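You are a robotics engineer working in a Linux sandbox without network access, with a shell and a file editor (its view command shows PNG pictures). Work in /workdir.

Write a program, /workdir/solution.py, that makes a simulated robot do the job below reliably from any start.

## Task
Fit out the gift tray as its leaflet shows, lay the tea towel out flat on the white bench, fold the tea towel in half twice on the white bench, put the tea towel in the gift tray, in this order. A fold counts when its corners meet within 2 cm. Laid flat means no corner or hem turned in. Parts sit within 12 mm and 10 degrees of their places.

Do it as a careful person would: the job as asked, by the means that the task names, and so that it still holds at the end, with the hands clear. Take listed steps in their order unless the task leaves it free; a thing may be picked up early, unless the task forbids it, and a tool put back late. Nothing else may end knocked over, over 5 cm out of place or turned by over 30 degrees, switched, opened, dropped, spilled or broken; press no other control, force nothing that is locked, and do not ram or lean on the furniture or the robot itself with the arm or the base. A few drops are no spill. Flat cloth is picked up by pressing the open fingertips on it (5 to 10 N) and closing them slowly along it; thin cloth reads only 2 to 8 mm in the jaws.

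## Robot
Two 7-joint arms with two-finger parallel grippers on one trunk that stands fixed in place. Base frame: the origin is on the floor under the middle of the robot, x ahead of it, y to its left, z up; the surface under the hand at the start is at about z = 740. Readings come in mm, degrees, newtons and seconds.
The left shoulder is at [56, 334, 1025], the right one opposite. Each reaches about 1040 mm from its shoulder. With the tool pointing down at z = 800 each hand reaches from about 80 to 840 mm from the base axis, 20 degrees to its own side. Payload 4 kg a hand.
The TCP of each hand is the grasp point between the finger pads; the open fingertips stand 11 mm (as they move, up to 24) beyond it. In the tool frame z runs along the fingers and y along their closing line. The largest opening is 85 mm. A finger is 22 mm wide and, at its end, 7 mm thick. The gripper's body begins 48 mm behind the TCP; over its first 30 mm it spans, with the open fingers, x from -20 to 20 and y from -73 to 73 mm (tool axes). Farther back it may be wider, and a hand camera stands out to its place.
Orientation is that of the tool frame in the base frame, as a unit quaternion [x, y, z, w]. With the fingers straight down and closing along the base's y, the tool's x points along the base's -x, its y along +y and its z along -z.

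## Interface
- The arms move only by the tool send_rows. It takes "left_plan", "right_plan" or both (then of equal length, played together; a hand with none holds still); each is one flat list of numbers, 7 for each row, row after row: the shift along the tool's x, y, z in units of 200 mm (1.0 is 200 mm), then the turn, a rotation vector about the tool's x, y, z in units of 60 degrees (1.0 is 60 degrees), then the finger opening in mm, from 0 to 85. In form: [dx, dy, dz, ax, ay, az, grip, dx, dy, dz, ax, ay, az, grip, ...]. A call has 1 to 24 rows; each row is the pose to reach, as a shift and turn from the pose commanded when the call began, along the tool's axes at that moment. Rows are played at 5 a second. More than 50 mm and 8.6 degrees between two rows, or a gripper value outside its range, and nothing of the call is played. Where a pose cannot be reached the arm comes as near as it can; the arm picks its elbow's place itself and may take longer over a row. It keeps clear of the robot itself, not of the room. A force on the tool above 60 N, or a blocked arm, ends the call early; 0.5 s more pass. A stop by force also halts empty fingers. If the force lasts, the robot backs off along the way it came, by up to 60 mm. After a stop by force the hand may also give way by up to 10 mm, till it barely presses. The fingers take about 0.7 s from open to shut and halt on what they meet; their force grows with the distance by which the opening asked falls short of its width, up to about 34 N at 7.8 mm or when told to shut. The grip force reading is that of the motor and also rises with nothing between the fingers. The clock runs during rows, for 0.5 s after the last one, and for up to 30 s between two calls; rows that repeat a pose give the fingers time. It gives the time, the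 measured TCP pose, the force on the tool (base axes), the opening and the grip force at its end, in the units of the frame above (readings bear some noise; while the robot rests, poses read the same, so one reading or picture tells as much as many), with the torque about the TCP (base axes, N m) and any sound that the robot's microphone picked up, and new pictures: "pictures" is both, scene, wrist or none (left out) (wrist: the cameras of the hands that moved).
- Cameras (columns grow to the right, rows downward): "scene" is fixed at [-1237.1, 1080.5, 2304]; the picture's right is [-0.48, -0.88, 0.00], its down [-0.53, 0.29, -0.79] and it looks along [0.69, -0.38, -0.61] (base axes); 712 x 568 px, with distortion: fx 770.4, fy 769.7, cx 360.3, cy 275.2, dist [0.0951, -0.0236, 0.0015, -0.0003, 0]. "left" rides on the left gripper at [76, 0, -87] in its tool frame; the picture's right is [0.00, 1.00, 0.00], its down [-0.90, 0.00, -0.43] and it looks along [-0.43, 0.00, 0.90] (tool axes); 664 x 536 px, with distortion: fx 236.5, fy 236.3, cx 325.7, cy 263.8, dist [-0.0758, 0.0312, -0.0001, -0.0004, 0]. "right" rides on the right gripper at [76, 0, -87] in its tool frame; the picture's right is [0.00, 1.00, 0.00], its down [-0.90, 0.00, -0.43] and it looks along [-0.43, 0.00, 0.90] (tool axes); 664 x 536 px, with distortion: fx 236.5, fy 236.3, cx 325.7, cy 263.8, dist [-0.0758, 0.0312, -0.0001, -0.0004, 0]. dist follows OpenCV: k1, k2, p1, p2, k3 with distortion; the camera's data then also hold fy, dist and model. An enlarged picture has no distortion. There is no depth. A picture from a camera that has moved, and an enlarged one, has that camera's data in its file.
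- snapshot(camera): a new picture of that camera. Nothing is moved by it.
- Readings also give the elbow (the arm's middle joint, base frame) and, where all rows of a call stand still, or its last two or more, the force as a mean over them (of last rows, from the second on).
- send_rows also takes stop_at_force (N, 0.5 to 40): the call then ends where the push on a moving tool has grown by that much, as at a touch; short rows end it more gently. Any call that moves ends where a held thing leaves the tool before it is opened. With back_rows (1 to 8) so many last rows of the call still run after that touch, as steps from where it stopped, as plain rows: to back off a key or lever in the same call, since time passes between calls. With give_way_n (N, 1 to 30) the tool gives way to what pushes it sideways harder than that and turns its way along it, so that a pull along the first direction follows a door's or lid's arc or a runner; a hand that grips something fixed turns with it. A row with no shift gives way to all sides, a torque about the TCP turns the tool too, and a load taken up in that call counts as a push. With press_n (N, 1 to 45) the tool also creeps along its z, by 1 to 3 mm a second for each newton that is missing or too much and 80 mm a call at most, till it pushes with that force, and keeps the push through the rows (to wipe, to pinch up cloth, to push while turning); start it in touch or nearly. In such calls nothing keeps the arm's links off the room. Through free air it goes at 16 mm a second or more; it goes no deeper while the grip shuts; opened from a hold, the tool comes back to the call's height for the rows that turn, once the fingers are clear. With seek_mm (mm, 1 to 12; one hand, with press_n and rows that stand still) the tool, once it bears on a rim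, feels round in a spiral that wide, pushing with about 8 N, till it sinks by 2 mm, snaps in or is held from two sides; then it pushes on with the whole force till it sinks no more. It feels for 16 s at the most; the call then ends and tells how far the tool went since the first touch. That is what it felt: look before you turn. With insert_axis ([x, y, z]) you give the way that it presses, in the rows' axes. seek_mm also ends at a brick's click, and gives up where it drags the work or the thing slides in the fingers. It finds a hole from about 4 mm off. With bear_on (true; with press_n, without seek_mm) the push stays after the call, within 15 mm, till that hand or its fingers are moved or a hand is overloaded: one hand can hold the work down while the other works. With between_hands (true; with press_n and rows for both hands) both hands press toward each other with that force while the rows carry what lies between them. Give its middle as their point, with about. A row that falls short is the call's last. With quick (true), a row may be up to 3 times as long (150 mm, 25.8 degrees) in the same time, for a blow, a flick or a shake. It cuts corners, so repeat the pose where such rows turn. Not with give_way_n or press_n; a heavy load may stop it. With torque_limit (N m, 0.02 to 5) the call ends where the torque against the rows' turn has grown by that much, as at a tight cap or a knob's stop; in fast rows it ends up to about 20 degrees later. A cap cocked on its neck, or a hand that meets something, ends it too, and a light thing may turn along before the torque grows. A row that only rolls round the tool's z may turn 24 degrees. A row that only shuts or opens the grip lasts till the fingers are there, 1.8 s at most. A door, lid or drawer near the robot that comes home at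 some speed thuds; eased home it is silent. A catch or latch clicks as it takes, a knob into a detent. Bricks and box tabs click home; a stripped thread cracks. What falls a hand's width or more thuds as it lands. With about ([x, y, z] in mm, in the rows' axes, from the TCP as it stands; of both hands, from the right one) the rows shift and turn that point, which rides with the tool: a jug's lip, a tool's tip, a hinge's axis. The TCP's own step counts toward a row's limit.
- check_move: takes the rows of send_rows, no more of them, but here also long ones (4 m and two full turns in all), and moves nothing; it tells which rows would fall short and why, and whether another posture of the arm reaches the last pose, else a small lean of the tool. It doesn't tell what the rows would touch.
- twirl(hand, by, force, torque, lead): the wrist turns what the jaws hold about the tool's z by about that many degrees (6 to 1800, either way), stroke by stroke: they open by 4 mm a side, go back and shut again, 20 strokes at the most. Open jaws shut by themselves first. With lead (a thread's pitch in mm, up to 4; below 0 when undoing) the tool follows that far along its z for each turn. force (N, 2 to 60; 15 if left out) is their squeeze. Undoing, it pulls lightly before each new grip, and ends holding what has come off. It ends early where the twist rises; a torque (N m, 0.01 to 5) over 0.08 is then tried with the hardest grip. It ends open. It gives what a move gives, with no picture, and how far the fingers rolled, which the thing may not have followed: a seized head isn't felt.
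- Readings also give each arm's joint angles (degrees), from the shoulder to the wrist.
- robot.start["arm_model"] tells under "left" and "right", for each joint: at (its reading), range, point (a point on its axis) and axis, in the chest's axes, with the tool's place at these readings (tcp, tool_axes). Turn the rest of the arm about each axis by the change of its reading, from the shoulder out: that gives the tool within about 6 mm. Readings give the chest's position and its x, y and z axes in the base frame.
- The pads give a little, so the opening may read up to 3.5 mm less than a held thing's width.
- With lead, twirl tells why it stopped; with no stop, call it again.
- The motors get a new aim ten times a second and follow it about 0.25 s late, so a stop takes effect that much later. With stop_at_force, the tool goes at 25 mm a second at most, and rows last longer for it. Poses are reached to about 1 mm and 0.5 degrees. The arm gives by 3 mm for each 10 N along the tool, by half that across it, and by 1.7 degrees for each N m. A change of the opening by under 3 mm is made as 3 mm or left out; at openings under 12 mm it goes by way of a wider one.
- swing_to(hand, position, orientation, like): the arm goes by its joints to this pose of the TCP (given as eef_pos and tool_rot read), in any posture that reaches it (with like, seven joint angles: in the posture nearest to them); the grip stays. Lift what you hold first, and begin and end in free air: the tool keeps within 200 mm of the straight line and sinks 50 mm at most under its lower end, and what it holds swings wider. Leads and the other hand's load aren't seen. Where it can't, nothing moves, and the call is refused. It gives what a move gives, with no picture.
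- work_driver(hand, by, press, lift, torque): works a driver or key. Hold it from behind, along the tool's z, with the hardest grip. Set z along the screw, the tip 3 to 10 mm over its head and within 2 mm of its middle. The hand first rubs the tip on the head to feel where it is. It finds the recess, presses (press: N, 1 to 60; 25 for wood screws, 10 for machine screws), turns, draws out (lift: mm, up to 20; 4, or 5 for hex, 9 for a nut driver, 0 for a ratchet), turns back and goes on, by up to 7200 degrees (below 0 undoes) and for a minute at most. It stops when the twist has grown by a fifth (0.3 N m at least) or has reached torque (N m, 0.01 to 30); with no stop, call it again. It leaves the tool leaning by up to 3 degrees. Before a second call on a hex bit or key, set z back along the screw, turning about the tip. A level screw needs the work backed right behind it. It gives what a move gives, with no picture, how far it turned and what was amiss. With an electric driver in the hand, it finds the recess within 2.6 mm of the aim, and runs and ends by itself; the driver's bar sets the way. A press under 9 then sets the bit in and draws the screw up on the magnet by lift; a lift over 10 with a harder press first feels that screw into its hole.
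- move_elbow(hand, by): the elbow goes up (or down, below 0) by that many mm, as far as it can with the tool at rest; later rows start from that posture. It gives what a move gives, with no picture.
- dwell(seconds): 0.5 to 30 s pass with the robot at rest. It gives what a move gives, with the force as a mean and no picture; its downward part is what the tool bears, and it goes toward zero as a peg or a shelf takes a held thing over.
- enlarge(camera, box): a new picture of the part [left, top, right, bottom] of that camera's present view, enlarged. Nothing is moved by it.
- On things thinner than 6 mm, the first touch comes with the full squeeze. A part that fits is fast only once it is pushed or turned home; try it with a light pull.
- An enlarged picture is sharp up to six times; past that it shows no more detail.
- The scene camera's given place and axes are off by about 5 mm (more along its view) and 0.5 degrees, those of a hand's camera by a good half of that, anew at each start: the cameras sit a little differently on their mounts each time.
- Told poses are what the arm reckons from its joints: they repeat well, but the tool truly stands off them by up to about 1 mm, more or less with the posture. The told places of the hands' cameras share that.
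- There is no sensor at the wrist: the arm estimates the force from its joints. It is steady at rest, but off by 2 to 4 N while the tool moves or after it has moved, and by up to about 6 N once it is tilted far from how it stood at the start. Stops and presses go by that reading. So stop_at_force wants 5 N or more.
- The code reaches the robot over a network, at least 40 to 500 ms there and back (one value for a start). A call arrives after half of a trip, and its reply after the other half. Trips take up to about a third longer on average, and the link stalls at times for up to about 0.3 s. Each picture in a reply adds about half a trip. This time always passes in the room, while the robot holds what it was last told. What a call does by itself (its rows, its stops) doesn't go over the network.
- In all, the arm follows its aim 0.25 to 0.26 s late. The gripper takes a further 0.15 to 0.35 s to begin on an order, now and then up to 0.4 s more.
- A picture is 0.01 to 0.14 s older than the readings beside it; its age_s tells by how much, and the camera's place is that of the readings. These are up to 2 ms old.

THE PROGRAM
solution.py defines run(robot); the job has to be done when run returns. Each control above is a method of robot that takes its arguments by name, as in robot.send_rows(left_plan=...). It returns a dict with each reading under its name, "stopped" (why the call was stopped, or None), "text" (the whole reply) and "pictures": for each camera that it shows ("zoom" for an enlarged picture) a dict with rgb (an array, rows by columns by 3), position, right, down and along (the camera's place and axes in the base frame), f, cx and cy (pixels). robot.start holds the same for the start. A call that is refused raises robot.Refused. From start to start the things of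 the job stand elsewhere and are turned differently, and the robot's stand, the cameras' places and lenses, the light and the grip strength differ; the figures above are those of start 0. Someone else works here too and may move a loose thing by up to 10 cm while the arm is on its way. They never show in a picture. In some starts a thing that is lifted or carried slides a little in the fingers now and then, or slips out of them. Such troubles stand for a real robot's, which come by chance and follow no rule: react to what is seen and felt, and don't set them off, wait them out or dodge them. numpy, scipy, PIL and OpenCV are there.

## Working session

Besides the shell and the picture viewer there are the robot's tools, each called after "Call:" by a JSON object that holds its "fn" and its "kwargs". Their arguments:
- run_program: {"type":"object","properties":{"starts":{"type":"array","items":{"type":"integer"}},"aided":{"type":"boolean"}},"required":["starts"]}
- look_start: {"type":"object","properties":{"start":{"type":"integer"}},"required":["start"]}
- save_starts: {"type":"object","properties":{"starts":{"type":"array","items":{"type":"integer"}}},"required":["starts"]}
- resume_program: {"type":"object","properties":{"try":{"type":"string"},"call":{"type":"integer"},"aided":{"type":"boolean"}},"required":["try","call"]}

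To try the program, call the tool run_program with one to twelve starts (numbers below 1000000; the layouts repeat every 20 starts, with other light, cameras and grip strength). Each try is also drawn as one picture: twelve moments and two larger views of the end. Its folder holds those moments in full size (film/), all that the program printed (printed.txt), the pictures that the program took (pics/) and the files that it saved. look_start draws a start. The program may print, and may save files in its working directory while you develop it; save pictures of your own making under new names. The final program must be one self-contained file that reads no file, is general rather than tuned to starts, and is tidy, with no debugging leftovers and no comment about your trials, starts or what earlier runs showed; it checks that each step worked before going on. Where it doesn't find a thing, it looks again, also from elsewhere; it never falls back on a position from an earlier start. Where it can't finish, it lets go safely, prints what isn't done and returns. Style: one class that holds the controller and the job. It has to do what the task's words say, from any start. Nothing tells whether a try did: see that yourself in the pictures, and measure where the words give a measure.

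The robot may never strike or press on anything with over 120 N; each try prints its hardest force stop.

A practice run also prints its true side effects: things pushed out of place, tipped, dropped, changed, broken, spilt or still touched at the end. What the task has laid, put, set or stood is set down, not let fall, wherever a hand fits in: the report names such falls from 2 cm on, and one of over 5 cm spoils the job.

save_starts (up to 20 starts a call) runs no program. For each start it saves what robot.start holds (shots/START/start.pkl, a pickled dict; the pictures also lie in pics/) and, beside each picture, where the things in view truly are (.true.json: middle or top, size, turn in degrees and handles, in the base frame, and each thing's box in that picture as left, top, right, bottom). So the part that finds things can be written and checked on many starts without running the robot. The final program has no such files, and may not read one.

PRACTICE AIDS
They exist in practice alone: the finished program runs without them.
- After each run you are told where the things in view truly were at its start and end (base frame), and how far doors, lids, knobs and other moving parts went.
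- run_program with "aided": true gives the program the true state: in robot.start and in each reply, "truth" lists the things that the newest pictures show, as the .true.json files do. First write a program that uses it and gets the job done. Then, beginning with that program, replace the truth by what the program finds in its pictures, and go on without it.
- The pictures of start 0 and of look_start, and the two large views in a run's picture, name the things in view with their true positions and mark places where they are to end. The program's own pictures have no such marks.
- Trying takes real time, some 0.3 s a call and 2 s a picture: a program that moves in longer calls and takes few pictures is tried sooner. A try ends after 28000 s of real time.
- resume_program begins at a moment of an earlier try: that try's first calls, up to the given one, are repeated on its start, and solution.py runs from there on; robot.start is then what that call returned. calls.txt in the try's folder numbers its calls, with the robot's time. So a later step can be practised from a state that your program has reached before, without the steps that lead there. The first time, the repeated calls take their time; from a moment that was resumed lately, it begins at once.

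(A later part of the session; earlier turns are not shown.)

Call:
{"fn": "run_program", "kwargs": {"starts": [160,161,162,163,164,165,166,167,168,170,172,177], "aided": true}}

```text
start 160: the program ran to its end; ended at 922 s after 332 calls; force stops 0; side effects: gt towel is still touched; picture: runs/061_start160/film.png
truly, at the start (base frame, mm): purple card divider middle [435.0, 565.0, 767.0], turned -90.0 degrees; pink notelet box middle [294.0, 671.0, 767.0], turned 38.0 degrees; blue seal box middle [546.0, 678.0, 767.0], turned -105.0 degrees; yellow peg box middle [435.0, 655.0, 767.0], turned 71.0 degrees; tea towel middle [421.0, 298.0, 757.0], its own corners [[379.0, 374.0, 741.0], [311.0, 245.0, 741.0], [547.0, 250.0, 741.0], [455.0, 422.0, 741.0]], 27% lying open; white bench top [630.0, 230.0, 740.0], turned -90.0 degrees; gift tray top [430.0, -112.0, 744.0], turned -90.0 degrees; gift tray middle [430.0, -80.0, 755.0], turned -90.0 degrees; gift set leaflet middle [752.0, 215.0, 873.0], turned -77.0 degrees; gift parts board middle [435.0, 610.0, 748.0], turned -90.0 degrees
truly, at the end (base frame, mm): purple card divider middle [429.0, 565.0, 767.0], turned -90.0 degrees; pink notelet box middle [293.0, 671.0, 767.0], turned 38.0 degrees; blue seal box middle [545.0, 678.0, 767.0], turned -105.0 degrees; yellow peg box middle [434.0, 655.0, 767.0], turned 71.0 degrees; tea towel middle [434.0, 255.0, 745.0], its own corners [[540.0, 331.0, 741.0], [531.0, 323.0, 741.0], [531.0, 325.0, 752.0], [538.0, 332.0, 747.0]], 25% lying open; white bench top [630.0, 230.0, 740.0], turned -90.0 degrees; gift set leaflet middle [752.0, 215.0, 873.0], turned -77.0 degrees; gift tray middle [430.0, -80.0, 755.0], turned -90.0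 degrees; gift parts board middle [434.0, 610.0, 748.0], turned -90.0 degrees

start 161: the program ran to its end; ended at 870 s after 366 calls; force stops 0; side effects: gt towel is still touched; picture: runs/061_start161/film.png
truly, at the start (base frame, mm): purple card divider middle [385.0, 515.0, 767.0], turned -90.0 degrees; pink notelet box middle [224.0, 636.0, 766.0], turned 0.0 degrees; blue seal box middle [555.0, 630.0, 766.0], turned -89.0 degrees; yellow peg box middle [328.0, 617.0, 767.0], turned 101.0 degrees; tea towel middle [463.0, 239.0, 758.0], its own corners [[431.0, 316.0, 741.0], [356.0, 193.0, 741.0], [577.0, 201.0, 764.0], [492.0, 347.0, 741.0]], 26% lying open; white bench top [580.0, 180.0, 740.0], turned -90.0 degrees; gift tray top [380.0, -162.0, 744.0], turned -90.0 degrees; gift parts board middle [385.0, 560.0, 748.0], turned -90.0 degrees; gift tray middle [380.0, -130.0, 755.0], turned -90.0 degrees; gift set leaflet middle [674.0, 243.0, 873.0], turned -102.0 degrees
truly, at the end (base frame, mm): purple card divider middle [385.0, 514.0, 767.0], turned -90.0 degrees; pink notelet box middle [224.0, 636.0, 766.0], turned 0.0 degrees; blue seal box middle [556.0, 630.0, 766.0], turned -89.0 degrees; yellow peg box middle [328.0, 617.0, 767.0], turned 101.0 degrees; tea towel middle [567.0, 313.0, 1290.0], its own corners [[568.0, 295.0, 1475.0], [529.0, 263.0, 1141.0], [591.0, 321.0, 1057.0], [494.0, 326.0, 1262.0]], 9% lying open; white bench top [580.0, 180.0, 740.0], turned -90.0 degrees; gift tray top [380.0, -163.0, 744.0], turned -90.0 degrees; gift set leaflet middle [674.0, 243.0, 873.0], turned -102.0 degrees; gift parts board middle [385.0, 560.0, 748.0], turned -90.0 degrees; gift tray middle [380.0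, -132.0, 755.0], turned -90.0 degrees

start 162: the program ran to its end; ended at 873 s after 370 calls; force stops 0; side effects: none; picture: runs/061_start162/film.png
truly, at the start (base frame, mm): purple card divider middle [387.0, 601.0, 767.0], turned -92.0 degrees; pink notelet box middle [252.0, 705.0, 767.0], turned -6.0 degrees; blue seal box middle [545.0, 704.0, 767.0], turned 108.0 degrees; yellow peg box middle [338.0, 694.0, 767.0], turned -23.0 degrees; tea towel middle [399.0, 358.0, 757.0], its own corners [[361.0, 432.0, 741.0], [284.0, 304.0, 741.0], [514.0, 323.0, 741.0], [405.0, 466.0, 741.0]], 27% lying open; white bench top [580.0, 280.0, 740.0], turned -90.0 degrees; gift tray top [380.0, -62.0, 744.0], turned -90.0 degrees; gift tray middle [380.0, -30.0, 755.0], turned -90.0 degrees; gift set leaflet middle [657.0, 279.0, 873.0], turned -89.0 degrees; gift parts board middle [389.0, 646.0, 748.0], turned -92.0 degrees
truly, at the end (base frame, mm): purple card divider middle [386.0, 601.0, 767.0], turned -92.0 degrees; pink notelet box middle [248.0, 715.0, 767.0], turned 2.0 degrees; blue seal box middle [544.0, 705.0, 767.0], turned 108.0 degrees; yellow peg box middle [337.0, 694.0, 767.0], turned -23.0 degrees; tea towel middle [377.0, -72.0, 748.0], its own corners [[479.0, 13.0, 745.0], [479.0, -14.0, 745.0], [473.0, 12.0, 752.0], [476.0, 15.0, 749.0]], 26% lying open; white bench top [580.0, 280.0, 740.0], turned -90.0 degrees; gift tray top [380.0, -62.0, 744.0], turned -90.0 degrees; gift tray middle [380.0, -30.0, 755.0], turned -90.0 degrees; gift set leaflet middle [657.0, 279.0, 873.0], turned -89.0 degrees

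start 163: the program ran to its end; ended at 918 s after 361 calls; force stops 0; side effects: none; picture: runs/061_start163/film.png
truly, at the start (base frame, mm): purple card divider middle [390.0, 654.0, 767.0], turned -90.0 degrees; pink notelet box middle [251.0, 717.0, 767.0], turned -72.0 degrees; blue seal box middle [549.0, 777.0, 766.0], turned 9.0 degrees; yellow peg box middle [454.0, 711.0, 767.0], turned -50.0 degrees; tea towel middle [476.0, 426.0, 760.0], its own corners [[461.0, 511.0, 741.0], [356.0, 417.0, 741.0], [590.0, 391.0, 754.0], [512.0, 546.0, 756.0]], 27% lying open; white bench top [580.0, 330.0, 740.0], turned -90.0 degrees; gift tray top [380.0, -12.0, 744.0], turned -90.0 degrees; gift parts board middle [389.0, 699.0, 748.0], turned -90.0 degrees; gift set leaflet middle [683.0, 383.0, 873.0], turned -98.0 degrees; gift tray middle [380.0, 20.0, 755.0], turned -90.0 degrees
truly, at the end (base frame, mm): purple card divider middle [389.0, 653.0, 767.0], turned -90.0 degrees; pink notelet box middle [238.0, 723.0, 767.0], turned -72.0 degrees; blue seal box middle [548.0, 777.0, 766.0], turned 8.0 degrees; yellow peg box middle [454.0, 711.0, 767.0], turned -50.0 degrees; tea towel middle [388.0, -23.0, 750.0], its own corners [[496.0, 49.0, 748.0], [496.0, 45.0, 753.0], [501.0, 22.0, 745.0], [493.0, 46.0, 746.0]], 26% lying open; white bench top [580.0, 330.0, 740.0], turned -90.0 degrees; gift tray top [380.0, -12.0, 744.0], turned -90.0 degrees; gift tray middle [380.0, 19.0, 755.0], turned -90.0 degrees

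start 164: the program ran to its end; ended at 871 s after 376 calls; force stops 1, the hardest at 60 N; side effects: gt towel is still touched; picture: runs/061_start164/film.png
truly, at the start (base frame, mm): purple card divider middle [420.0, 568.0, 767.0], turned -93.0 degrees; pink notelet box middle [321.0, 677.0, 767.0], turned -20.0 degrees; blue seal box middle [567.0, 687.0, 766.0], turned 140.0 degrees; yellow peg box middle [436.0, 644.0, 767.0], turned -93.0 degrees; tea towel middle [547.0, 297.0, 761.0], its own corners [[534.0, 381.0, 741.0], [440.0, 273.0, 741.0], [644.0, 228.0, 780.0], [613.0, 408.0, 743.0]], 26% lying open; white bench top [630.0, 230.0, 740.0], turned -90.0 degrees; gift tray top [430.0, -112.0, 744.0], turned -90.0 degrees; gift parts board middle [422.0, 613.0, 748.0], turned -93.0 degrees; gift tray middle [430.0, -80.0, 755.0], turned -90.0 degrees; gift set leaflet middle [716.0, 154.0, 873.0], turned -95.0 degrees
truly, at the end (base frame, mm): purple card divider middle [412.0, 568.0, 767.0], turned -93.0 degrees; pink notelet box middle [321.0, 677.0, 767.0], turned -19.0 degrees; blue seal box middle [566.0, 687.0, 766.0], turned 140.0 degrees; yellow peg box middle [435.0, 644.0, 767.0], turned -93.0 degrees; tea towel middle [468.0, 431.0, 1088.0], its own corners [[392.0, 462.0, 879.0], [467.0, 430.0, 1299.0], [519.0, 422.0, 1183.0], [445.0, 419.0, 883.0]], 9% lying open; white bench top [630.0, 230.0, 740.0], turned -90.0 degrees; gift tray top [430.0, -112.0, 744.0], turned -90.0 degrees; gift set leaflet middle [716.0, 154.0, 873.0], turned -95.0 degrees; gift tray middle [430.0, -80.0, 755.0], turned -90.0 degrees

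start 165: the program ran to its end; ended at 855 s after 346 calls; force stops 0; side effects: gt towel is still touched; picture: runs/061_start165/film.png
truly, at the start (base frame, mm): purple card divider middle [486.0, 558.0, 767.0], turned -89.0 degrees; pink notelet box middle [344.0, 643.0, 767.0], turned -121.0 degrees; blue seal box middle [580.0, 651.0, 767.0], turned -179.0 degrees; yellow peg box middle [497.0, 635.0, 767.0], turned -89.0 degrees; tea towel middle [596.0, 299.0, 759.0], its own corners [[564.0, 374.0, 741.0], [488.0, 252.0, 741.0], [711.0, 248.0, 745.0], [645.0, 415.0, 741.0]], 26% lying open; white bench top [680.0, 230.0, 740.0], turned -90.0 degrees; gift tray top [480.0, -112.0, 744.0], turned -90.0 degrees; gift parts board middle [485.0, 603.0, 748.0], turned -89.0 degrees; gift tray middle [480.0, -80.0, 755.0], turned -90.0 degrees; gift set leaflet middle [805.0, 221.0, 873.0], turned -99.0 degrees
truly, at the end (base frame, mm): purple card divider middle [486.0, 558.0, 767.0], turned -89.0 degrees; pink notelet box middle [351.0, 649.0, 767.0], turned -107.0 degrees; blue seal box middle [580.0, 651.0, 767.0], turned -179.0 degrees; yellow peg box middle [497.0, 635.0, 767.0], turned -89.0 degrees; tea towel middle [629.0, 311.0, 994.0], its own corners [[666.0, 117.0, 1066.0], [688.0, 455.0, 1022.0], [655.0, 550.0, 926.0], [605.0, 159.0, 838.0]], 19% lying open; white bench top [680.0, 230.0, 740.0], turned -90.0 degrees; gift tray top [480.0, -112.0, 744.0], turned -90.0 degrees; gift set leaflet middle [805.0, 221.0, 873.0], turned -99.0 degrees; gift parts board middle [485.0, 603.0, 748.0], turned -89.0 degrees; gift tray middle [480.0, -81.0, 755.0], turned -90.0 degrees

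start 166: the program ran to its end; ended at 872 s after 358 calls; force stops 0; side effects: gt towel is still touched; picture: runs/061_start166/film.png
truly, at the start (base frame, mm): purple card divider middle [385.0, 515.0, 767.0], turned -90.0 degrees; pink notelet box middle [256.0, 636.0, 766.0], turned 66.0 degrees; blue seal box middle [500.0, 592.0, 767.0], turned -90.0 degrees; yellow peg box middle [397.0, 592.0, 767.0], turned -90.0 degrees; tea towel middle [479.0, 261.0, 760.0], its own corners [[459.0, 340.0, 741.0], [364.0, 233.0, 741.0], [579.0, 192.0, 757.0], [516.0, 361.0, 741.0]], 24% lying open; white bench top [580.0, 180.0, 740.0], turned -90.0 degrees; gift tray top [380.0, -162.0, 744.0], turned -90.0 degrees; gift set leaflet middle [681.0, 163.0, 873.0], turned -74.0 degrees; gift tray middle [380.0, -130.0, 755.0], turned -90.0 degrees; gift parts board middle [385.0, 560.0, 748.0], turned -90.0 degrees
truly, at the end (base frame, mm): purple card divider middle [385.0, 515.0, 767.0], turned -90.0 degrees; pink notelet box middle [256.0, 636.0, 766.0], turned 66.0 degrees; blue seal box middle [500.0, 592.0, 767.0], turned -90.0 degrees; yellow peg box middle [397.0, 592.0, 767.0], turned -90.0 degrees; tea towel middle [133.0, 259.0, 967.0], its own corners [[71.0, 445.0, 834.0], [92.0, 75.0, 813.0], [186.0, 133.0, 1043.0], [144.0, 400.0, 1047.0]], 19% lying open; white bench top [580.0, 180.0, 740.0], turned -90.0 degrees; gift tray top [380.0, -162.0, 744.0], turned -90.0 degrees; gift parts board middle [385.0, 560.0, 748.0], turned -90.0 degrees

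start 167: the program ran to its end; ended at 922 s after 346 calls; force stops 0; side effects: gt towel is still touched; picture: runs/061_start167/film.png
truly, at the start (base frame, mm): purple card divider middle [385.0, 515.0, 767.0], turned -90.0 degrees; pink notelet box middle [257.0, 634.0, 767.0], turned 38.0 degrees; blue seal box middle [543.0, 641.0, 766.0], turned 116.0 degrees; yellow peg box middle [397.0, 592.0, 767.0], turned -90.0 degrees; tea towel middle [511.0, 217.0, 761.0], its own corners [[491.0, 306.0, 741.0], [403.0, 190.0, 741.0], [574.0, 176.0, 791.0], [546.0, 328.0, 743.0]], 22% lying open; gift tray top [380.0, -162.0, 744.0], turned -90.0 degrees; gift set leaflet middle [665.0, 109.0, 873.0], turned -90.0 degrees; gift tray middle [380.0, -130.0, 755.0], turned -90.0 degrees; gift parts board middle [385.0, 560.0, 748.0], turned -90.0 degrees
truly, at the end (base frame, mm): purple card divider middle [385.0, 515.0, 767.0], turned -90.0 degrees; pink notelet box middle [257.0, 635.0, 767.0], turned 38.0 degrees; blue seal box middle [543.0, 641.0, 766.0], turned 116.0 degrees; yellow peg box middle [397.0, 592.0, 767.0], turned -90.0 degrees; tea towel middle [355.0, 422.0, 866.0], its own corners [[200.0, 429.0, 771.0], [203.0, 401.0, 762.0], [515.0, 412.0, 759.0], [514.0, 420.0, 772.0]], 8% lying open; white bench top [580.0, 180.0, 740.0], turned -90.0 degrees; gift tray top [380.0, -162.0, 744.0], turned -90.0 degrees; gift parts board middle [385.0, 560.0, 748.0], turned -90.0 degrees; gift set leaflet middle [665.0, 109.0, 873.0], turned -90.0 degrees

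start 168: the program ran to its end; ended at 925 s after 353 calls; force stops 0; side effects: gt towel is still touched; picture: runs/061_start168/film.png
truly, at the start (base frame, mm): purple card divider middle [433.0, 514.0, 767.0], turned -84.0 degrees; pink notelet box middle [326.0, 581.0, 767.0], turned -84.0 degrees; blue seal box middle [523.0, 626.0, 767.0], turned 170.0 degrees; yellow peg box middle [437.0, 592.0, 767.0], turned -84.0 degrees; tea towel middle [479.0, 272.0, 762.0], its own corners [[464.0, 355.0, 741.0], [371.0, 254.0, 741.0], [587.0, 214.0, 750.0], [538.0, 391.0, 741.0]], 29% lying open; white bench top [630.0, 180.0, 740.0], turned -90.0 degrees; gift tray top [430.0, -162.0, 744.0], turned -90.0 degrees; gift set leaflet middle [681.0, 237.0, 873.0], turned -87.0 degrees; gift tray middle [430.0, -130.0, 755.0], turned -90.0 degrees; gift parts board middle [428.0, 559.0, 748.0], turned -84.0 degrees
truly, at the end (base frame, mm): purple card divider middle [433.0, 515.0, 767.0], turned -84.0 degrees; pink notelet box middle [327.0, 585.0, 767.0], turned -83.0 degrees; blue seal box middle [523.0, 626.0, 767.0], turned 170.0 degrees; yellow peg box middle [437.0, 592.0, 767.0], turned -84.0 degrees; tea towel middle [500.0, 214.0, 1287.0], its own corners [[540.0, 184.0, 1525.0], [482.0, 167.0, 1151.0], [513.0, 160.0, 1035.0], [510.0, 157.0, 1284.0]], 7% lying open; white bench top [630.0, 180.0, 740.0], turned -90.0 degrees; gift tray top [430.0, -163.0, 744.0], turned -90.0 degrees; gift set leaflet middle [681.0, 237.0, 873.0], turned -87.0 degrees; gift parts board middle [428.0, 559.0, 748.0], turned -84.0 degrees; dispenser leaflet middle [934.0, 180.0, 1533.0], turned -90.0 degrees

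start 170: the program ran to its end; ended at 834 s after 324 calls; force stops 0; side effects: gt towel is still touched; picture: runs/061_start170/film.png
truly, at the start (base frame, mm): purple card divider middle [410.0, 594.0, 767.0], turned -82.0 degrees; pink notelet box middle [257.0, 692.0, 767.0], turned -99.0 degrees; blue seal box middle [546.0, 733.0, 767.0], turned 144.0 degrees; yellow peg box middle [441.0, 702.0, 767.0], turned 73.0 degrees; tea towel middle [506.0, 337.0, 764.0], its own corners [[480.0, 414.0, 741.0], [396.0, 298.0, 741.0], [609.0, 277.0, 808.0], [537.0, 457.0, 754.0]], 23% lying open; white bench top [580.0, 280.0, 740.0], turned -90.0 degrees; gift tray top [380.0, -62.0, 744.0], turned -90.0 degrees; gift set leaflet middle [669.0, 287.0, 873.0], turned -78.0 degrees; gift tray middle [380.0, -30.0, 755.0], turned -90.0 degrees; gift parts board middle [403.0, 638.0, 748.0], turned -82.0 degrees
truly, at the end (base frame, mm): purple card divider middle [409.0, 595.0, 767.0], turned -82.0 degrees; pink notelet box middle [257.0, 696.0, 767.0], turned -99.0 degrees; blue seal box middle [547.0, 733.0, 767.0], turned 144.0 degrees; yellow peg box middle [441.0, 704.0, 767.0], turned 72.0 degrees; tea towel middle [294.0, 327.0, 766.0], its own corners [[314.0, 264.0, 741.0], [441.0, 494.0, 742.0], [288.0, 484.0, 802.0], [295.0, 180.0, 820.0]], 42% lying open; white bench top [580.0, 280.0, 740.0], turned -90.0 degrees; gift tray top [380.0, -63.0, 744.0], turned -90.0 degrees; gift parts board middle [403.0, 640.0, 748.0], turned -82.0 degrees; gift tray middle [380.0, -31.0, 755.0], turned -90.0 degrees; gift set leaflet middle [669.0, 287.0, 873.0], turned -78.0 degrees

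start 172: the program ran to its end; ended at 939 s after 349 calls; force stops 0; side effects: gt towel is still touched; picture: runs/061_start172/film.png
truly, at the start (base frame, mm): purple card divider middle [423.0, 514.0, 767.0], turned -91.0 degrees; pink notelet box middle [303.0, 635.0, 767.0], turned -45.0 degrees; blue seal box middle [513.0, 581.0, 767.0], turned -169.0 degrees; yellow peg box middle [413.0, 640.0, 766.0], turned 117.0 degrees; tea towel middle [542.0, 261.0, 760.0], its own corners [[508.0, 332.0, 741.0], [424.0, 210.0, 741.0], [652.0, 229.0, 798.0], [583.0, 386.0, 741.0]], 27% lying open; white bench top [630.0, 180.0, 740.0], turned -90.0 degrees; gift tray top [430.0, -162.0, 744.0], turned -90.0 degrees; gift tray middle [430.0, -130.0, 755.0], turned -90.0 degrees; gift set leaflet middle [712.0, 171.0, 873.0], turned -98.0 degrees; gift parts board middle [424.0, 559.0, 748.0], turned -91.0 degrees
truly, at the end (base frame, mm): purple card divider middle [423.0, 513.0, 767.0], turned -90.0 degrees; pink notelet box middle [303.0, 635.0, 767.0], turned -45.0 degrees; blue seal box middle [513.0, 581.0, 767.0], turned -169.0 degrees; yellow peg box middle [413.0, 640.0, 766.0], turned 117.0 degrees; tea towel middle [326.0, 239.0, 744.0], its own corners [[303.0, 38.0, 743.0], [321.0, 416.0, 745.0], [437.0, 452.0, 741.0], [474.0, 70.0, 741.0]], 66% lying open; white bench top [630.0, 180.0, 740.0], turned -90.0 degrees; gift tray top [430.0, -162.0, 744.0], turned -90.0 degrees; gift parts board middle [424.0, 559.0, 748.0], turned -90.0 degrees; gift tray middle [430.0, -130.0, 755.0], turned -90.0 degrees; gift set leaflet middle [712.0, 171.0, 873.0], turned -98.0 degrees

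start 177: the program ran to its end; ended at 959 s after 401 calls; force stops 0; side effects: gt towel is still touched; picture: runs/061_start177/film.png
truly, at the start (base frame, mm): purple card divider middle [453.0, 518.0, 767.0], turned -89.0 degrees; pink notelet box middle [305.0, 628.0, 767.0], turned 0.0 degrees; blue seal box middle [602.0, 574.0, 767.0], turned -113.0 degrees; yellow peg box middle [472.0, 568.0, 767.0], turned 9.0 degrees; tea towel middle [457.0, 187.0, 758.0], its own corners [[418.0, 261.0, 741.0], [351.0, 130.0, 741.0], [570.0, 156.0, 742.0], [472.0, 316.0, 745.0]], 27% lying open; white bench top [630.0, 180.0, 740.0], turned -90.0 degrees; gift tray top [430.0, -162.0, 744.0], turned -90.0 degrees; gift tray middle [430.0, -130.0, 755.0], turned -90.0 degrees; gift set leaflet middle [746.0, 218.0, 873.0], turned -104.0 degrees
truly, at the end (base frame, mm): purple card divider middle [453.0, 518.0, 767.0], turned -89.0 degrees; pink notelet box middle [305.0, 628.0, 767.0], turned 0.0 degrees; blue seal box middle [602.0, 574.0, 767.0], turned -113.0 degrees; yellow peg box middle [472.0, 568.0, 767.0], turned 9.0 degrees; tea towel middle [186.0, 250.0, 974.0], its own corners [[260.0, 120.0, 1082.0], [209.0, 383.0, 1036.0], [154.0, 447.0, 830.0], [140.0, 77.0, 830.0]], 18% lying open; white bench top [630.0, 180.0, 740.0], turned -90.0 degrees; gift tray top [430.0, -163.0, 744.0], turned -90.0 degrees; gift parts board middle [452.0, 563.0, 748.0], turned -89.0 degrees
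```

```bash
cd /workdir; for d in runs/061_*; do echo "== $d"; grep "FLAT\|FOLD\|TRIAL\|REGRIP\|LIFTED\|STOWED\|!!\|Trace\|Error\|stopped" $d/log.txt | grep -v "once more" | cut -c1-210; done
```

```text
== runs/061_start160
FLAT t315 foot [-22.  455.8] 0.99
FOLD1 t360 true [4,5] [2,1]
#137 TRIAL w 4.4 r 4.1
FOLD2 #149 t416 worst 9 stack [[4,9],[2,11],[5,5]] z [1,1,1,4] top 15 seen 4 excess [1,3] jut [-3,3] [-1,-1,0] l[33,75,-6,44,31,104,-52]
      REGRIP ('left', 'right') w 4.1 4.1 z 7.3 7.5 F [-3,5,10] [0,1,3] worst 9 stack [[3,9],[1,11],[3,5]] z [1,1,1,4] top 21
      LIFTED w 4.1 4.1 worst 31 stack [[4,1],[2,3],[2,30]] z [84,80,84,92] top 250
STOWED #161 t442 worst 16 stack [[5,13],[3,16],[2,16]] z [5,5,5,7] top 27 seen 3 excess [2,2] jut [0,1]
   #272 stopped: in row 4 (right hand): the held thing left the tool
FLAT t818 foot [-23.  457.7] 1.0
FOLD1 t863 true [4,10] [2,11]
#319 TRIAL w 5.3 r 3.6
FOLD2 #331 t919 worst 12 stack [[9,8],[7,8],[0,1]] z [1,1,7,12] top 15 seen 6 excess [1,3] jut [-3,5] [0,-1,1] l[32,75,-8,44,33,105,-53]
== runs/061_start161
FLAT t323 foot [ 20. 344.] 0.98
FOLD1 t365 true [4,19] [-5,3]
#165 TRIAL w 4.4 r 3.2
FOLD2 #178 t411 worst 14 stack [[4,8],[-2,13],[2,-1]] z [1,2,3,6] top 16 seen 9 excess [4,7] jut [-3,8] [0,0,0] l[36,59,-14,75,34,80,-78]
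      REGRIP ('left', 'right') w 8.4 3.2 z 7.0 7.3 F [-1,1,4] [0,6,11] worst 20 stack [[5,8],[-1,12],[5,-8]] z [1,2,3,4] top 21
      LIFTED w 8.0 3.2 worst 53 stack [[12,21],[11,28],[17,41]] z [91,92,92,120] top 249
STOWED #190 t434 worst 20 stack [[3,6],[-5,22],[6,15]] z [5,6,5,18] top 35 seen 4 excess [3,4] jut [-1,2]
== runs/061_start162
FLAT t353 foot [ -1.  379.9] 0.99
FOLD1 t415 true [2,3] [-7,5]
#181 TRIAL w 4.7 r 3.7
FOLD2 #193 t461 worst 14 stack [[4,11],[-1,14],[2,2]] z [1,1,2,10] top 15 seen 8 excess [0,3] jut [0,8] [0,1,-1] l[21,65,-28,77,47,92,-76]
      REGRIP ('left', 'right') w 4.7 4.0 z 6.5 6.8 F [0,1,5] [0,2,5] worst 25 stack [[4,11],[-1,14],[8,-9]] z [1,1,1,7] top 17
      LIFTED w 4.3 3.7 worst 35 stack [[2,5],[2,15],[13,22]] z [91,87,87,116] top 247
STOWED #205 t484 worst 25 stack [[-1,22],[-2,25],[6,2]] z [5,5,5,11] top 27 seen 21 excess [4,11] jut [-10,19]
FLAT t761 foot [ -1.  379.9] 1.0
FOLD1 t803 true [2,9] [1,9]
#345 TRIAL w 4.0 r 4.0
FOLD2 #357 t848 worst 12 stack [[6,11],[2,16],[0,8]] z [1,1,5,10] top 15 seen 5 excess [2,5] jut [-1,5] [0,1,0] l[24,64,-23,76,43,90,-73]
      REGRIP ('left', 'right') w 4.0 4.0 z 6.7 7.5 F [0,2,7] [1,3,5] worst 12 stack [[5,11],[1,16],[-1,7]] z [1,1,6,10] top 20
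      LIFTED w 3.7 4.0 worst 31 stack [[5,3],[3,13],[-1,31]] z [90,83,83,96] top 248
STOWED #369 t872 worst 27 stack [[0,27],[-3,29],[-6,26]] z [5,5,9,12] top 33 seen 4 excess [3,4] jut [0,2]
== runs/061_start163
FLAT t775 foot [ 14.  371.4] 0.99
FOLD1 t840 true [-2,6] [-6,3]
#337 TRIAL w 3.6 r 4.8
FOLD2 #349 t893 worst 13 stack [[-4,13],[-4,14],[-4,5]] z [1,1,2,8] top 15 seen 7 excess [-1,5] jut [1,6] [0,1,-1] l[17,61,-27,85,51,86,-81]
      REGRIP ('left', 'right') w 5.2 3.1 z 8.7 7.0 F [-2,2,9] [0,5,6] worst 12 stack [[-3,12],[-3,13],[-3,3]] z [1,1,3,7] top 23
      LIFTED w 4.3 3.1 worst 35 stack [[-2,7],[3,19],[2,33]] z [101,97,101,115] top 250
STOWED #361 t917 worst 25 stack [[-8,24],[-5,27],[-5,23]] z [5,6,8,13] top 26 seen 5 excess [5,3] jut [2,1]
== runs/061_start164
FLAT t269 foot [  9.  376.9] 1.0
FOLD1 t310 true [-6,10] [-8,7]
#139 TRIAL w 3.6 r 5.3
FOLD2 #151 t357 worst 26 stack [[20,12],[25,14],[26,-4]] z [1,1,2,6] top 28 seen 14 excess [-4,10] jut [-3,14] [0,0,-1] l[36,67,0,59,27,90,-59]
      REGRIP ('left', 'right') w 4.8 3.6 z 6.6 6.4 F [-1,0,4] [0,2,1] worst 30 stack [[18,13],[22,15],[27,-14]] z [1,1,2,4] top 27
      LIFTED w 3.9 3.6 worst 44 stack [[4,1],[5,12],[19,8]] z [85,76,78,120] top 257
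   #159 stopped: in row 5 (left hand): the held thing left the tool
#159 t373 !! the tea towel was lost on the way
   #225 stopped: in row 9 (left hand): the force on the tool passed its limit at 60 N (the readings are from after the 
#231 t524 !! the hanging tea towel's lowest corner wasn't seen
#360 t819 !! the tea towel was lost on the way
== runs/061_start165
FLAT t282 foot [ 15.  401.5] 1.0
FOLD1 t327 true [-4,6] [-7,11]
#133 TRIAL w 3.5 r 3.5
FOLD2 #145 t382 worst 11 stack [[1,8],[-3,11],[-7,1]] z [1,2,2,6] top 15 seen 7 excess [0,5] jut [0,7] [0,1,0] l[29,74,-14,45,41,99,-58]
      REGRIP ('left', 'right') w 4.3 4.3 z 7.4 7.2 F [0,-1,3] [-2,0,4] worst 11 stack [[2,7],[-5,12],[-9,2]] z [1,2,2,6] top 20
      LIFTED w 3.5 4.3 worst 22 stack [[-1,7],[-10,14],[-14,15]] z [89,86,85,97] top 245
STOWED #157 t408 worst 29 stack [[0,17],[-11,23],[-19,22]] z [5,5,6,8] top 25 seen 7 excess [6,2] jut [-1,2]
#236 t574 !! the hanging tea towel's lowest corner wasn't seen
== runs/061_start166
#70 t168 !! the hanging tea towel's lowest corner wasn't seen
   #192 stopped: in row 5 (left hand): the held thing left the tool
#195 t469 !! the tea towel was lost on the way
#235 t552 !! the hanging tea towel's lowest corner wasn't seen
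== runs/061_start167
FLAT t308 foot [  0. 386.] 0.99
FOLD1 t354 true [3,5] [-2,7]
#141 TRIAL w 4.1 r 3.1
FOLD2 #154 t406 worst 12 stack [[2,9],[-4,13],[-10,3]] z [1,2,3,6] top 26 seen 7 excess [4,5] jut [-2,6] [0,0,0] l[35,68,-16,60,34,96,-67]
      REGRIP ('left', 'right') w 4.1 1.7 z 6.6 5.6 F [1,1,5] [1,0,4] worst 11 stack [[3,9],[-3,12],[-10,3]] z [1,2,3,6] top 24
      REGRIP ['right'] w 4.1 3.1 z 6.6 6.7 F [1,1,4] [0,1,5] worst 11 stack [[3,9],[-4,13],[-10,4]] z [1,2,3,6] top 26
      LIFTED w 3.7 3.1 worst 22 stack [[6,2],[-12,2],[-13,17]] z [91,86,86,97] top 248
STOWED #171 t439 worst 34 stack [[-1,29],[-12,32],[-18,29]] z [5,5,7,8] top 28 seen 9 excess [8,6] jut [-1,2]
FLAT t894 foot [  0. 386.] 0.99
== runs/061_start168
FLAT t498 foot [ -5.  361.5] 0.98
FOLD1 t535 true [0,11] [-14,11]
#212 TRIAL w 4.1 r 4.1
FOLD2 #224 t590 worst 24 stack [[3,9],[2,13],[3,-7]] z [1,1,8,22] top 22 seen 13 excess [1,5] jut [-1,13] [0,0,0] l[36,73,-12,49,31,103,-60]
      REGRIP ('left', 'right') w 11.6 2.7 z 10.1 6.3 F [-4,4,11] [2,2,5] worst 27 stack [[4,9],[5,10],[7,-15]] z [1,1,8,20] top 21
      REGRIP ['right'] w 11.6 3.2 z 10.1 6.5 F [-4,4,11] [2,2,6] worst 27 stack [[4,9],[5,10],[7,-15]] z [1,1,9,21] top 22
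      LIFTED w 11.9 3.2 worst 59 stack [[6,7],[12,28],[10,45]] z [95,98,101,132] top 251
STOWED #241 t622 worst 27 stack [[4,5],[9,6],[11,-17]] z [5,5,11,24] top 24 seen 26 excess [1,18] jut [-5,26]
#241 t622 !! the tea towel's corners have come apart in the gift tray
== runs/061_start170
FLAT t424 foot [-20. 424.] 1.0
FOLD1 t470 true [-3,12] [-6,7]
#183 TRIAL w 3.9 r 3.6
FOLD2 #195 t523 worst 12 stack [[9,7],[3,11],[2,0]] z [2,6,7,9] top 15 seen 7 excess [2,5] jut [-1,6] [0,0,0] l[24,71,-22,63,41,101,-62]
      REGRIP ('left', 'right') w 3.9 3.1 z 8.5 7.2 F [-2,3,6] [1,2,6] worst 14 stack [[10,7],[4,11],[5,-3]] z [2,6,7,9] top 16
      LIFTED w 3.6 3.1 worst 20 stack [[9,4],[7,12],[8,11]] z [86,85,84,101] top 242
STOWED #207 t550 worst 15 stack [[3,15],[3,17],[1,5]] z [5,6,7,10] top 20 seen 9 excess [2,6] jut [-1,9]
== runs/061_start172
FLAT t560 foot [ 15.  357.5] 1.0
FOLD1 t602 true [9,2] [7,7]
#234 TRIAL w 2.9 r 3.6
FOLD2 #244 t650 worst 165 stack [[-159,-34],[-153,83],[-6,7]] z [1,1,4,1] top 48 seen 56 excess [18,62] jut [-2,-3] [-135,107,210] l[-8,13,-32,105,7,66,-26]
#244 t650 !! the twice folded tea towel's corners don't meet
#258 t695 !! the tea towel wasn't pinched up
== runs/061_start177
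#58 t137 !! the hanging tea towel's lowest corner wasn't gripped
FLAT t393 foot [ 24.  362.4] 1.0
FOLD1 t432 true [6,6] [3,11]
#185 TRIAL w 4.0 r 4.0
FOLD2 #197 t479 worst 9 stack [[8,5],[2,10],[0,5]] z [1,2,6,8] top 14 seen 4 excess [3,3] jut [-3,3] [1,-1,0] l[35,70,-12,52,34,95,-64]
      REGRIP ('left', 'right') w 4.0 3.6 z 6.9 7.0 F [-3,2,6] [-2,2,3] worst 21 stack [[9,6],[5,7],[13,-13]] z [1,1,8,6] top 21
      LIFTED w 3.6 3.6 worst 39 stack [[7,2],[3,14],[13,28]] z [92,93,92,117] top 251
STOWED #209 t501 worst 28 stack [[10,6],[9,6],[20,-19]] z [5,5,13,6] top 25 seen 26 excess [7,4] jut [-11,23]
```

```bash
cd /workdir; for s in 166 164; do echo "== $s"; cat runs/061_start$s/log.txt | cut -c1-190 | head -90; done
```

```text
== 166
#27 t65 lookl [203,216] a0 []  m2 | 0.24 [[277,335,1],[182,228,1],[397,187,17],[334,356,1]] [143,181,60,219,191,198]
#31   pinch l [225,230] y242 l0 z1 w6.8>4.0
#47 t110  low l z1352 err [45,23,13] [-80,-33,-338]
#54 t125  low l z1352 err [42,24,14] [-76,-27,-340]
#61 t138  low l z1352 err [35,20,13] [-77,-24,-339]
#64   grab L312 w1.2
#70 t168 !! the hanging tea towel's lowest corner wasn't seen
   #74 short right [ 505.  183. 1577.] for [ 505.  183. 1681.] [49. 30.  0.  3. -0. 72. 90.]
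#78 t189 lookl [158,303] a0 ['122/306']  m2 | 0.27 [[401,38,1],[375,262,15],[318,198,1],[366,41,11]] [225,164,36,86,180,221]
#82   pinch l [282,196] y197 l0 z4 w4.0>3.6
#101 t235  low l z1270 err [0,0,3] [-38,-15,-244]
#104   grab L228 w1.6
#113 t265  low r z1524 err [-6,8,-2] [-48,73,-485]
#116   grab L483 w2.0
      stretch 473 -> 498
      [div [385 514 767] y-90 t5]
#127 t294 lookr [227,490] a-3 ['104/324', '393/35']  m7 | 0.53 [[37,28,15],[265,363,12],[63,547,63],[278,206,6]] [405,407,299,277,521,157]
#131   pinch r [59,56] y291 l0 z-1 w3.2>2.8
      [div [385 515 767] y-90 t0]
#137   pinch l [217,380] y245 l0 z-1 w2.8>2.8
      LAY -1
      stretch 357 -> 382
#154 t365 lookl [239,434] a4 ['424/4', '410/18'] n[173,50] m9 | 0.72 [[34,29,23],[109,433,12],[217,484,2],[250,61,7]] [411,424,218,119,490,397]
#158   pinch l [197,442] y179 l0 z-1 w10.8>10.8 r [230,104] y182 l0 z-1 w2.8>2.8
      LAY 1
      stretch 336 -> 337
#171 t409 lookl [309,430] a0 ['426/2', '423/6'] n[-4,11] m15 | 0.98 [[30,32,5],[31,455,1],[341,461,4],[336,32,3]] [423,429,306,310,529,521]
      STROKE smooth l[53,446]+[-1,1] r[47,46]+[-6,-11]
#178 t425 lookl [310,444] a-1 ['421/7', '429/7'] n[1,4] m15 | 0.99 [[25,24,2],[30,454,1],[339,457,4],[337,33,3]] [430,424,312,309,534,521]
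      STROKE smooth l[314,445]+[1,1] r[317,47]+[7,-13]
#185 t439 lookl [311,442] a0 ['429/1', '426/7'] n[1,1] m15 | 0.97 [[28,22,1],[31,449,1],[341,456,3],[343,24,4]] [427,432,315,310,535,527]
#189   pinch l [317,396] y175 l11 z1 w2.4>1.2 r [320,83] y181 l0 z-1 w8.4>0.8
   #192 stopped: in row 5 (left hand): the held thing left the tool
   #194 short right [503.  88. 785.] for [507.  88. 797.] [ 49.  55.  13.  68. -12.  58. -34.]
#194   pinch r [321,82] y181 l0 z-1 w3.2>2.8
      LAY 1
#195 t469 !! the tea towel was lost on the way
#204 t492 lookl [180,141] a40 []  m1 | 0.15 [[222,218,8],[114,200,1],[176,258,1],[230,234,26]] [109,64,25,84,61,123]
#208   pinch l [180,135] y109 l0 z2 w6.8>6.4
#235 t552 !! the hanging tea towel's lowest corner wasn't seen
#246 t589 lookl [154,168] a-23 []  m2 | 0.15 [[158,279,17],[138,221,1],[127,302,1],[237,260,1]] [63,117,82,81,41,106]
#250   pinch l [190,285] y241 l0 z2 w4.4>4.0
#266 t635  low l z1330 err [3,6,3] [60,57,-264]
#269   grab L270 w1.2
#278 t669  low r z1524 err [6,-8,1] [-28,70,-484]
#281   grab L474 w2.8
      stretch 464 -> 497
#293 t701 lookr [230,484] a-5 ['409/19']  m8 | 0.51 [[262,377,8],[32,47,1],[228,202,1],[88,518,88]] [402,356,237,249,178,482]
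#297   pinch r [28,86] y337 l0 z-1 w3.2>3.2
#303   pinch l [220,356] y144 l0 z-1 w3.2>2.8
      LAY -1
      stretch 322 -> 323
#317 t762 lookl [221,430] a2 ['414/14', '397/31'] n[134,97] m8 | 0.67 [[74,446,1],[62,37,4],[237,20,1],[197,412,1]] [409,394,127,175,456,398]
#321   pinch l [206,371] y182 l0 z-1 w2.8>2.8 r [212,81] y181 l0 z-1 w2.8>2.8
      LAY 1
      stretch 286 -> 287
#334 t805 lookl [308,423] a0 ['405/23', '412/16'] n[2,2] m15 | 0.95 [[29,463,4],[34,44,5],[344,53,1],[308,434,1]] [419,382,280,310,517,476]
#338   pinch l [318,390] y177 l11 z0 w2.8>2.4 r [324,103] y181 l0 z-1 w2.8>2.8
      LAY 1
      stretch 282 -> 283
#351 t849 lookl [303,419] a-1 ['384/44', '421/7'] n[12,1] m14 | 0.93 [[33,469,3],[30,41,5],[337,64,1],[305,416,1]] [428,353,277,307,506,465]
#355   pinch l [317,374] y178 l11 z0 w2.4>2.4 r [317,106] y182 l0 z-0 w6.8>2.4
      LAY 1
      stretch 263 -> 264
TIME UP
== 164
#27 t58 lookl [190,219] a-7 []  m2 | 0.26 [[301,327,1],[207,219,1],[411,174,40],[380,354,3]] [143,186,83,212,192,219]
#31   pinch l [280,187] y102 l0 z1 w8.4>7.3
#47 t102  low l z1330 err [0,2,2] [67,35,-279]
#50   grab L279 w1.7
#59 t130  low r z1524 err [-2,2,1] [-3,21,-492]
#62   grab L478 w1.7
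      stretch 467 -> 500
      [div [420 566 767] y-93 t4]
#74 t159 lookr [252,494] a-3 ['408/20']  m9 | 0.53 [[280,207,1],[60,553,68],[226,391,1],[30,56,2]] [415,388,292,241,191,502]
#78   pinch r [244,231] y212 l8 z-2 w3.9>2.5
      LAY -1
      [div [420 568 767] y-93 t0]
      stretch 343 -> 352
#93 t209 lookl [239,443] a8 ['427/3', '429/0'] n[141,74] m7 | 0.71 [[60,14,2],[58,437,4],[197,487,1],[252,63,1]] [423,427,198,147,492,421]
#97   pinch l [182,438] y186 l0 z-1 w2.5>2.5 r [229,103] y185 l0 z-2 w3.6>3.1
      LAY 1
      stretch 333 -> 334
#110 t254 lookl [307,436] a-1 ['429/3', '423/5'] n[1,1] m15 | 0.99 [[23,43,2],[29,472,1],[344,475,1],[337,44,1]] [429,431,314,315,538,527]
      STROKE smooth l[49,454]+[-7,16] r[43,55]+[-1,-1]
#117 t269 lookl [309,435] a-0 ['426/2', '430/4'] n[-7,5] m15 | 1.0 [[23,43,3],[23,480,1],[339,480,1],[337,50,1]] [437,430,314,316,539,532]
FLAT t269 foot [  9.  376.9] 1.0
#121   pinch l [320,264] y179 l0 z-1 w2.8>2.8 r [41,260] y180 l0 z-2 w2.8>2.8
      stretch 280 -> 289
#132 t310 lookl [315,215] a0 ['214/214', '213/215']  m7 | 0.52 [[11,327,1],[19,320,3],[334,319,3],[328,329,1]] [10,11,317,315,323,309]
FOLD1 t310 true [-6,10] [-8,7]
   #138 short right [405. 171. 776.] for [408. 175. 790.] [59. 56.  9. 68. -9. 57. 40.]
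   #138 short left [406. 373. 784.] for [409. 374. 792.] [-24.  36.  -2. 120. -28.  34. -44.]
#138   pinch r [172,117] y270 l0 z-2 w6.7>5.3 l [173,313] y270 l18 z2 w3.9>3.6
#139 TRIAL w 3.6 r 5.3
FOLD2 #151 t357 worst 26 stack [[20,12],[25,14],[26,-4]] z [1,1,2,6] top 28 seen 14 excess [-4,10] jut [-3,14] [0,0,-1] l[36,67,0,59,27,90,-59]
      REGRIP ('left', 'right') w 4.8 3.6 z 6.6 6.4 F [-1,0,4] [0,2,1] worst 30 stack [[18,13],[22,15],[27,-14]] z [1,1,2,4] top 27
      LIFTED w 3.9 3.6 worst 44 stack [[4,1],[5,12],[19,8]] z [85,76,78,120] top 257
   #159 stopped: in row 5 (left hand): the held thing left the tool
#159 t373 !! the tea towel was lost on the way
#170 t404 lookl [142,159] a-14 []  m2 | 0.11 [[169,172,1],[153,167,2],[184,205,1],[174,169,1]] [16,37,5,49,36,21]
#174   pinch l [138,289] y270 l0 z0 w6.4>3.9
#205 t463  low l z1149 err [-69,-110,20] [-23,81,-146]
#215 t475  low l z1195 err [70,49,23] [-23,82,-145]
#222 t492  low l z1194 err [101,55,32] [-52,77,-153]
   #225 stopped: in row 9 (left hand): the force on the tool passed its limit at 60 N (the readings are from after the 
#225   grab L185 w1.7
#231 t524 !! the hanging tea towel's lowest corner wasn't seen
   #235 short right [ 505.  182. 1576.] for [ 506.  183. 1681.] [49. 30. -0.  2.  0. 73. 90.]
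#239 t545 lookl [161,197] a30 []  m2 | 0.18 [[226,299,1],[220,328,1],[307,262,2],[307,271,1]] [29,9,85,109,89,104]
#243   pinch l [242,236] y117 l0 z1 w10.9>5.6
#262 t590  low l z1269 err [0,0,1] [3,3,-239]
#265   grab L225 w2.8
#283 t631  low r z1376 err [-71,-94,-72] [45,54,-265]
#286   grab L324 w2.5
#304 t673  low l z1368 err [13,8,8] [-15,18,-332]
#307   grab L311 w2.5
#316 t708  low r z1525 err [0,14,2] [35,14,-482]
#319   grab L471 w2.0
      stretch 460 -> 493
#331 t739 lookr [258,495] a-3 ['424/4']  m10 | 0.55 [[219,235,1],[64,560,46],[300,391,1],[38,53,3]] [362,427,256,293,175,509]
#335   pinch r [54,91] y314 l0 z-2 w2.8>2.8
      [div [412 568 767] y-93 t0]
#341   pinch l [259,368] y142 l0 z-1 w10.4>3.6
      LAY -1
      stretch 335 -> 336
#355 t804 lookl [244,421] a-3 ['419/9', '397/31'] n[82,152] m8 | 0.71 [[174,39,1],[261,453,10],[70,436,2],[50,40,7]] [423,396,124,191,410,463]
#359   pinch l [243,411] y177 l0 z-1 w2.5>2.5 r [176,79] y152 l0 z-2 w2.5>2.5
      LAY 1
#360 t819 !! the tea towel was lost on the way
#368 t837 lookl [139,205] a43 []  m0 | 0.17 [[230,185,9],[221,225,38],[215,257,14],[130,280,5]] [50,88,137,40,73,111]
#372   pinch l [226,235] y237 l0 z3 w4.5>3.6
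TIME UP
```

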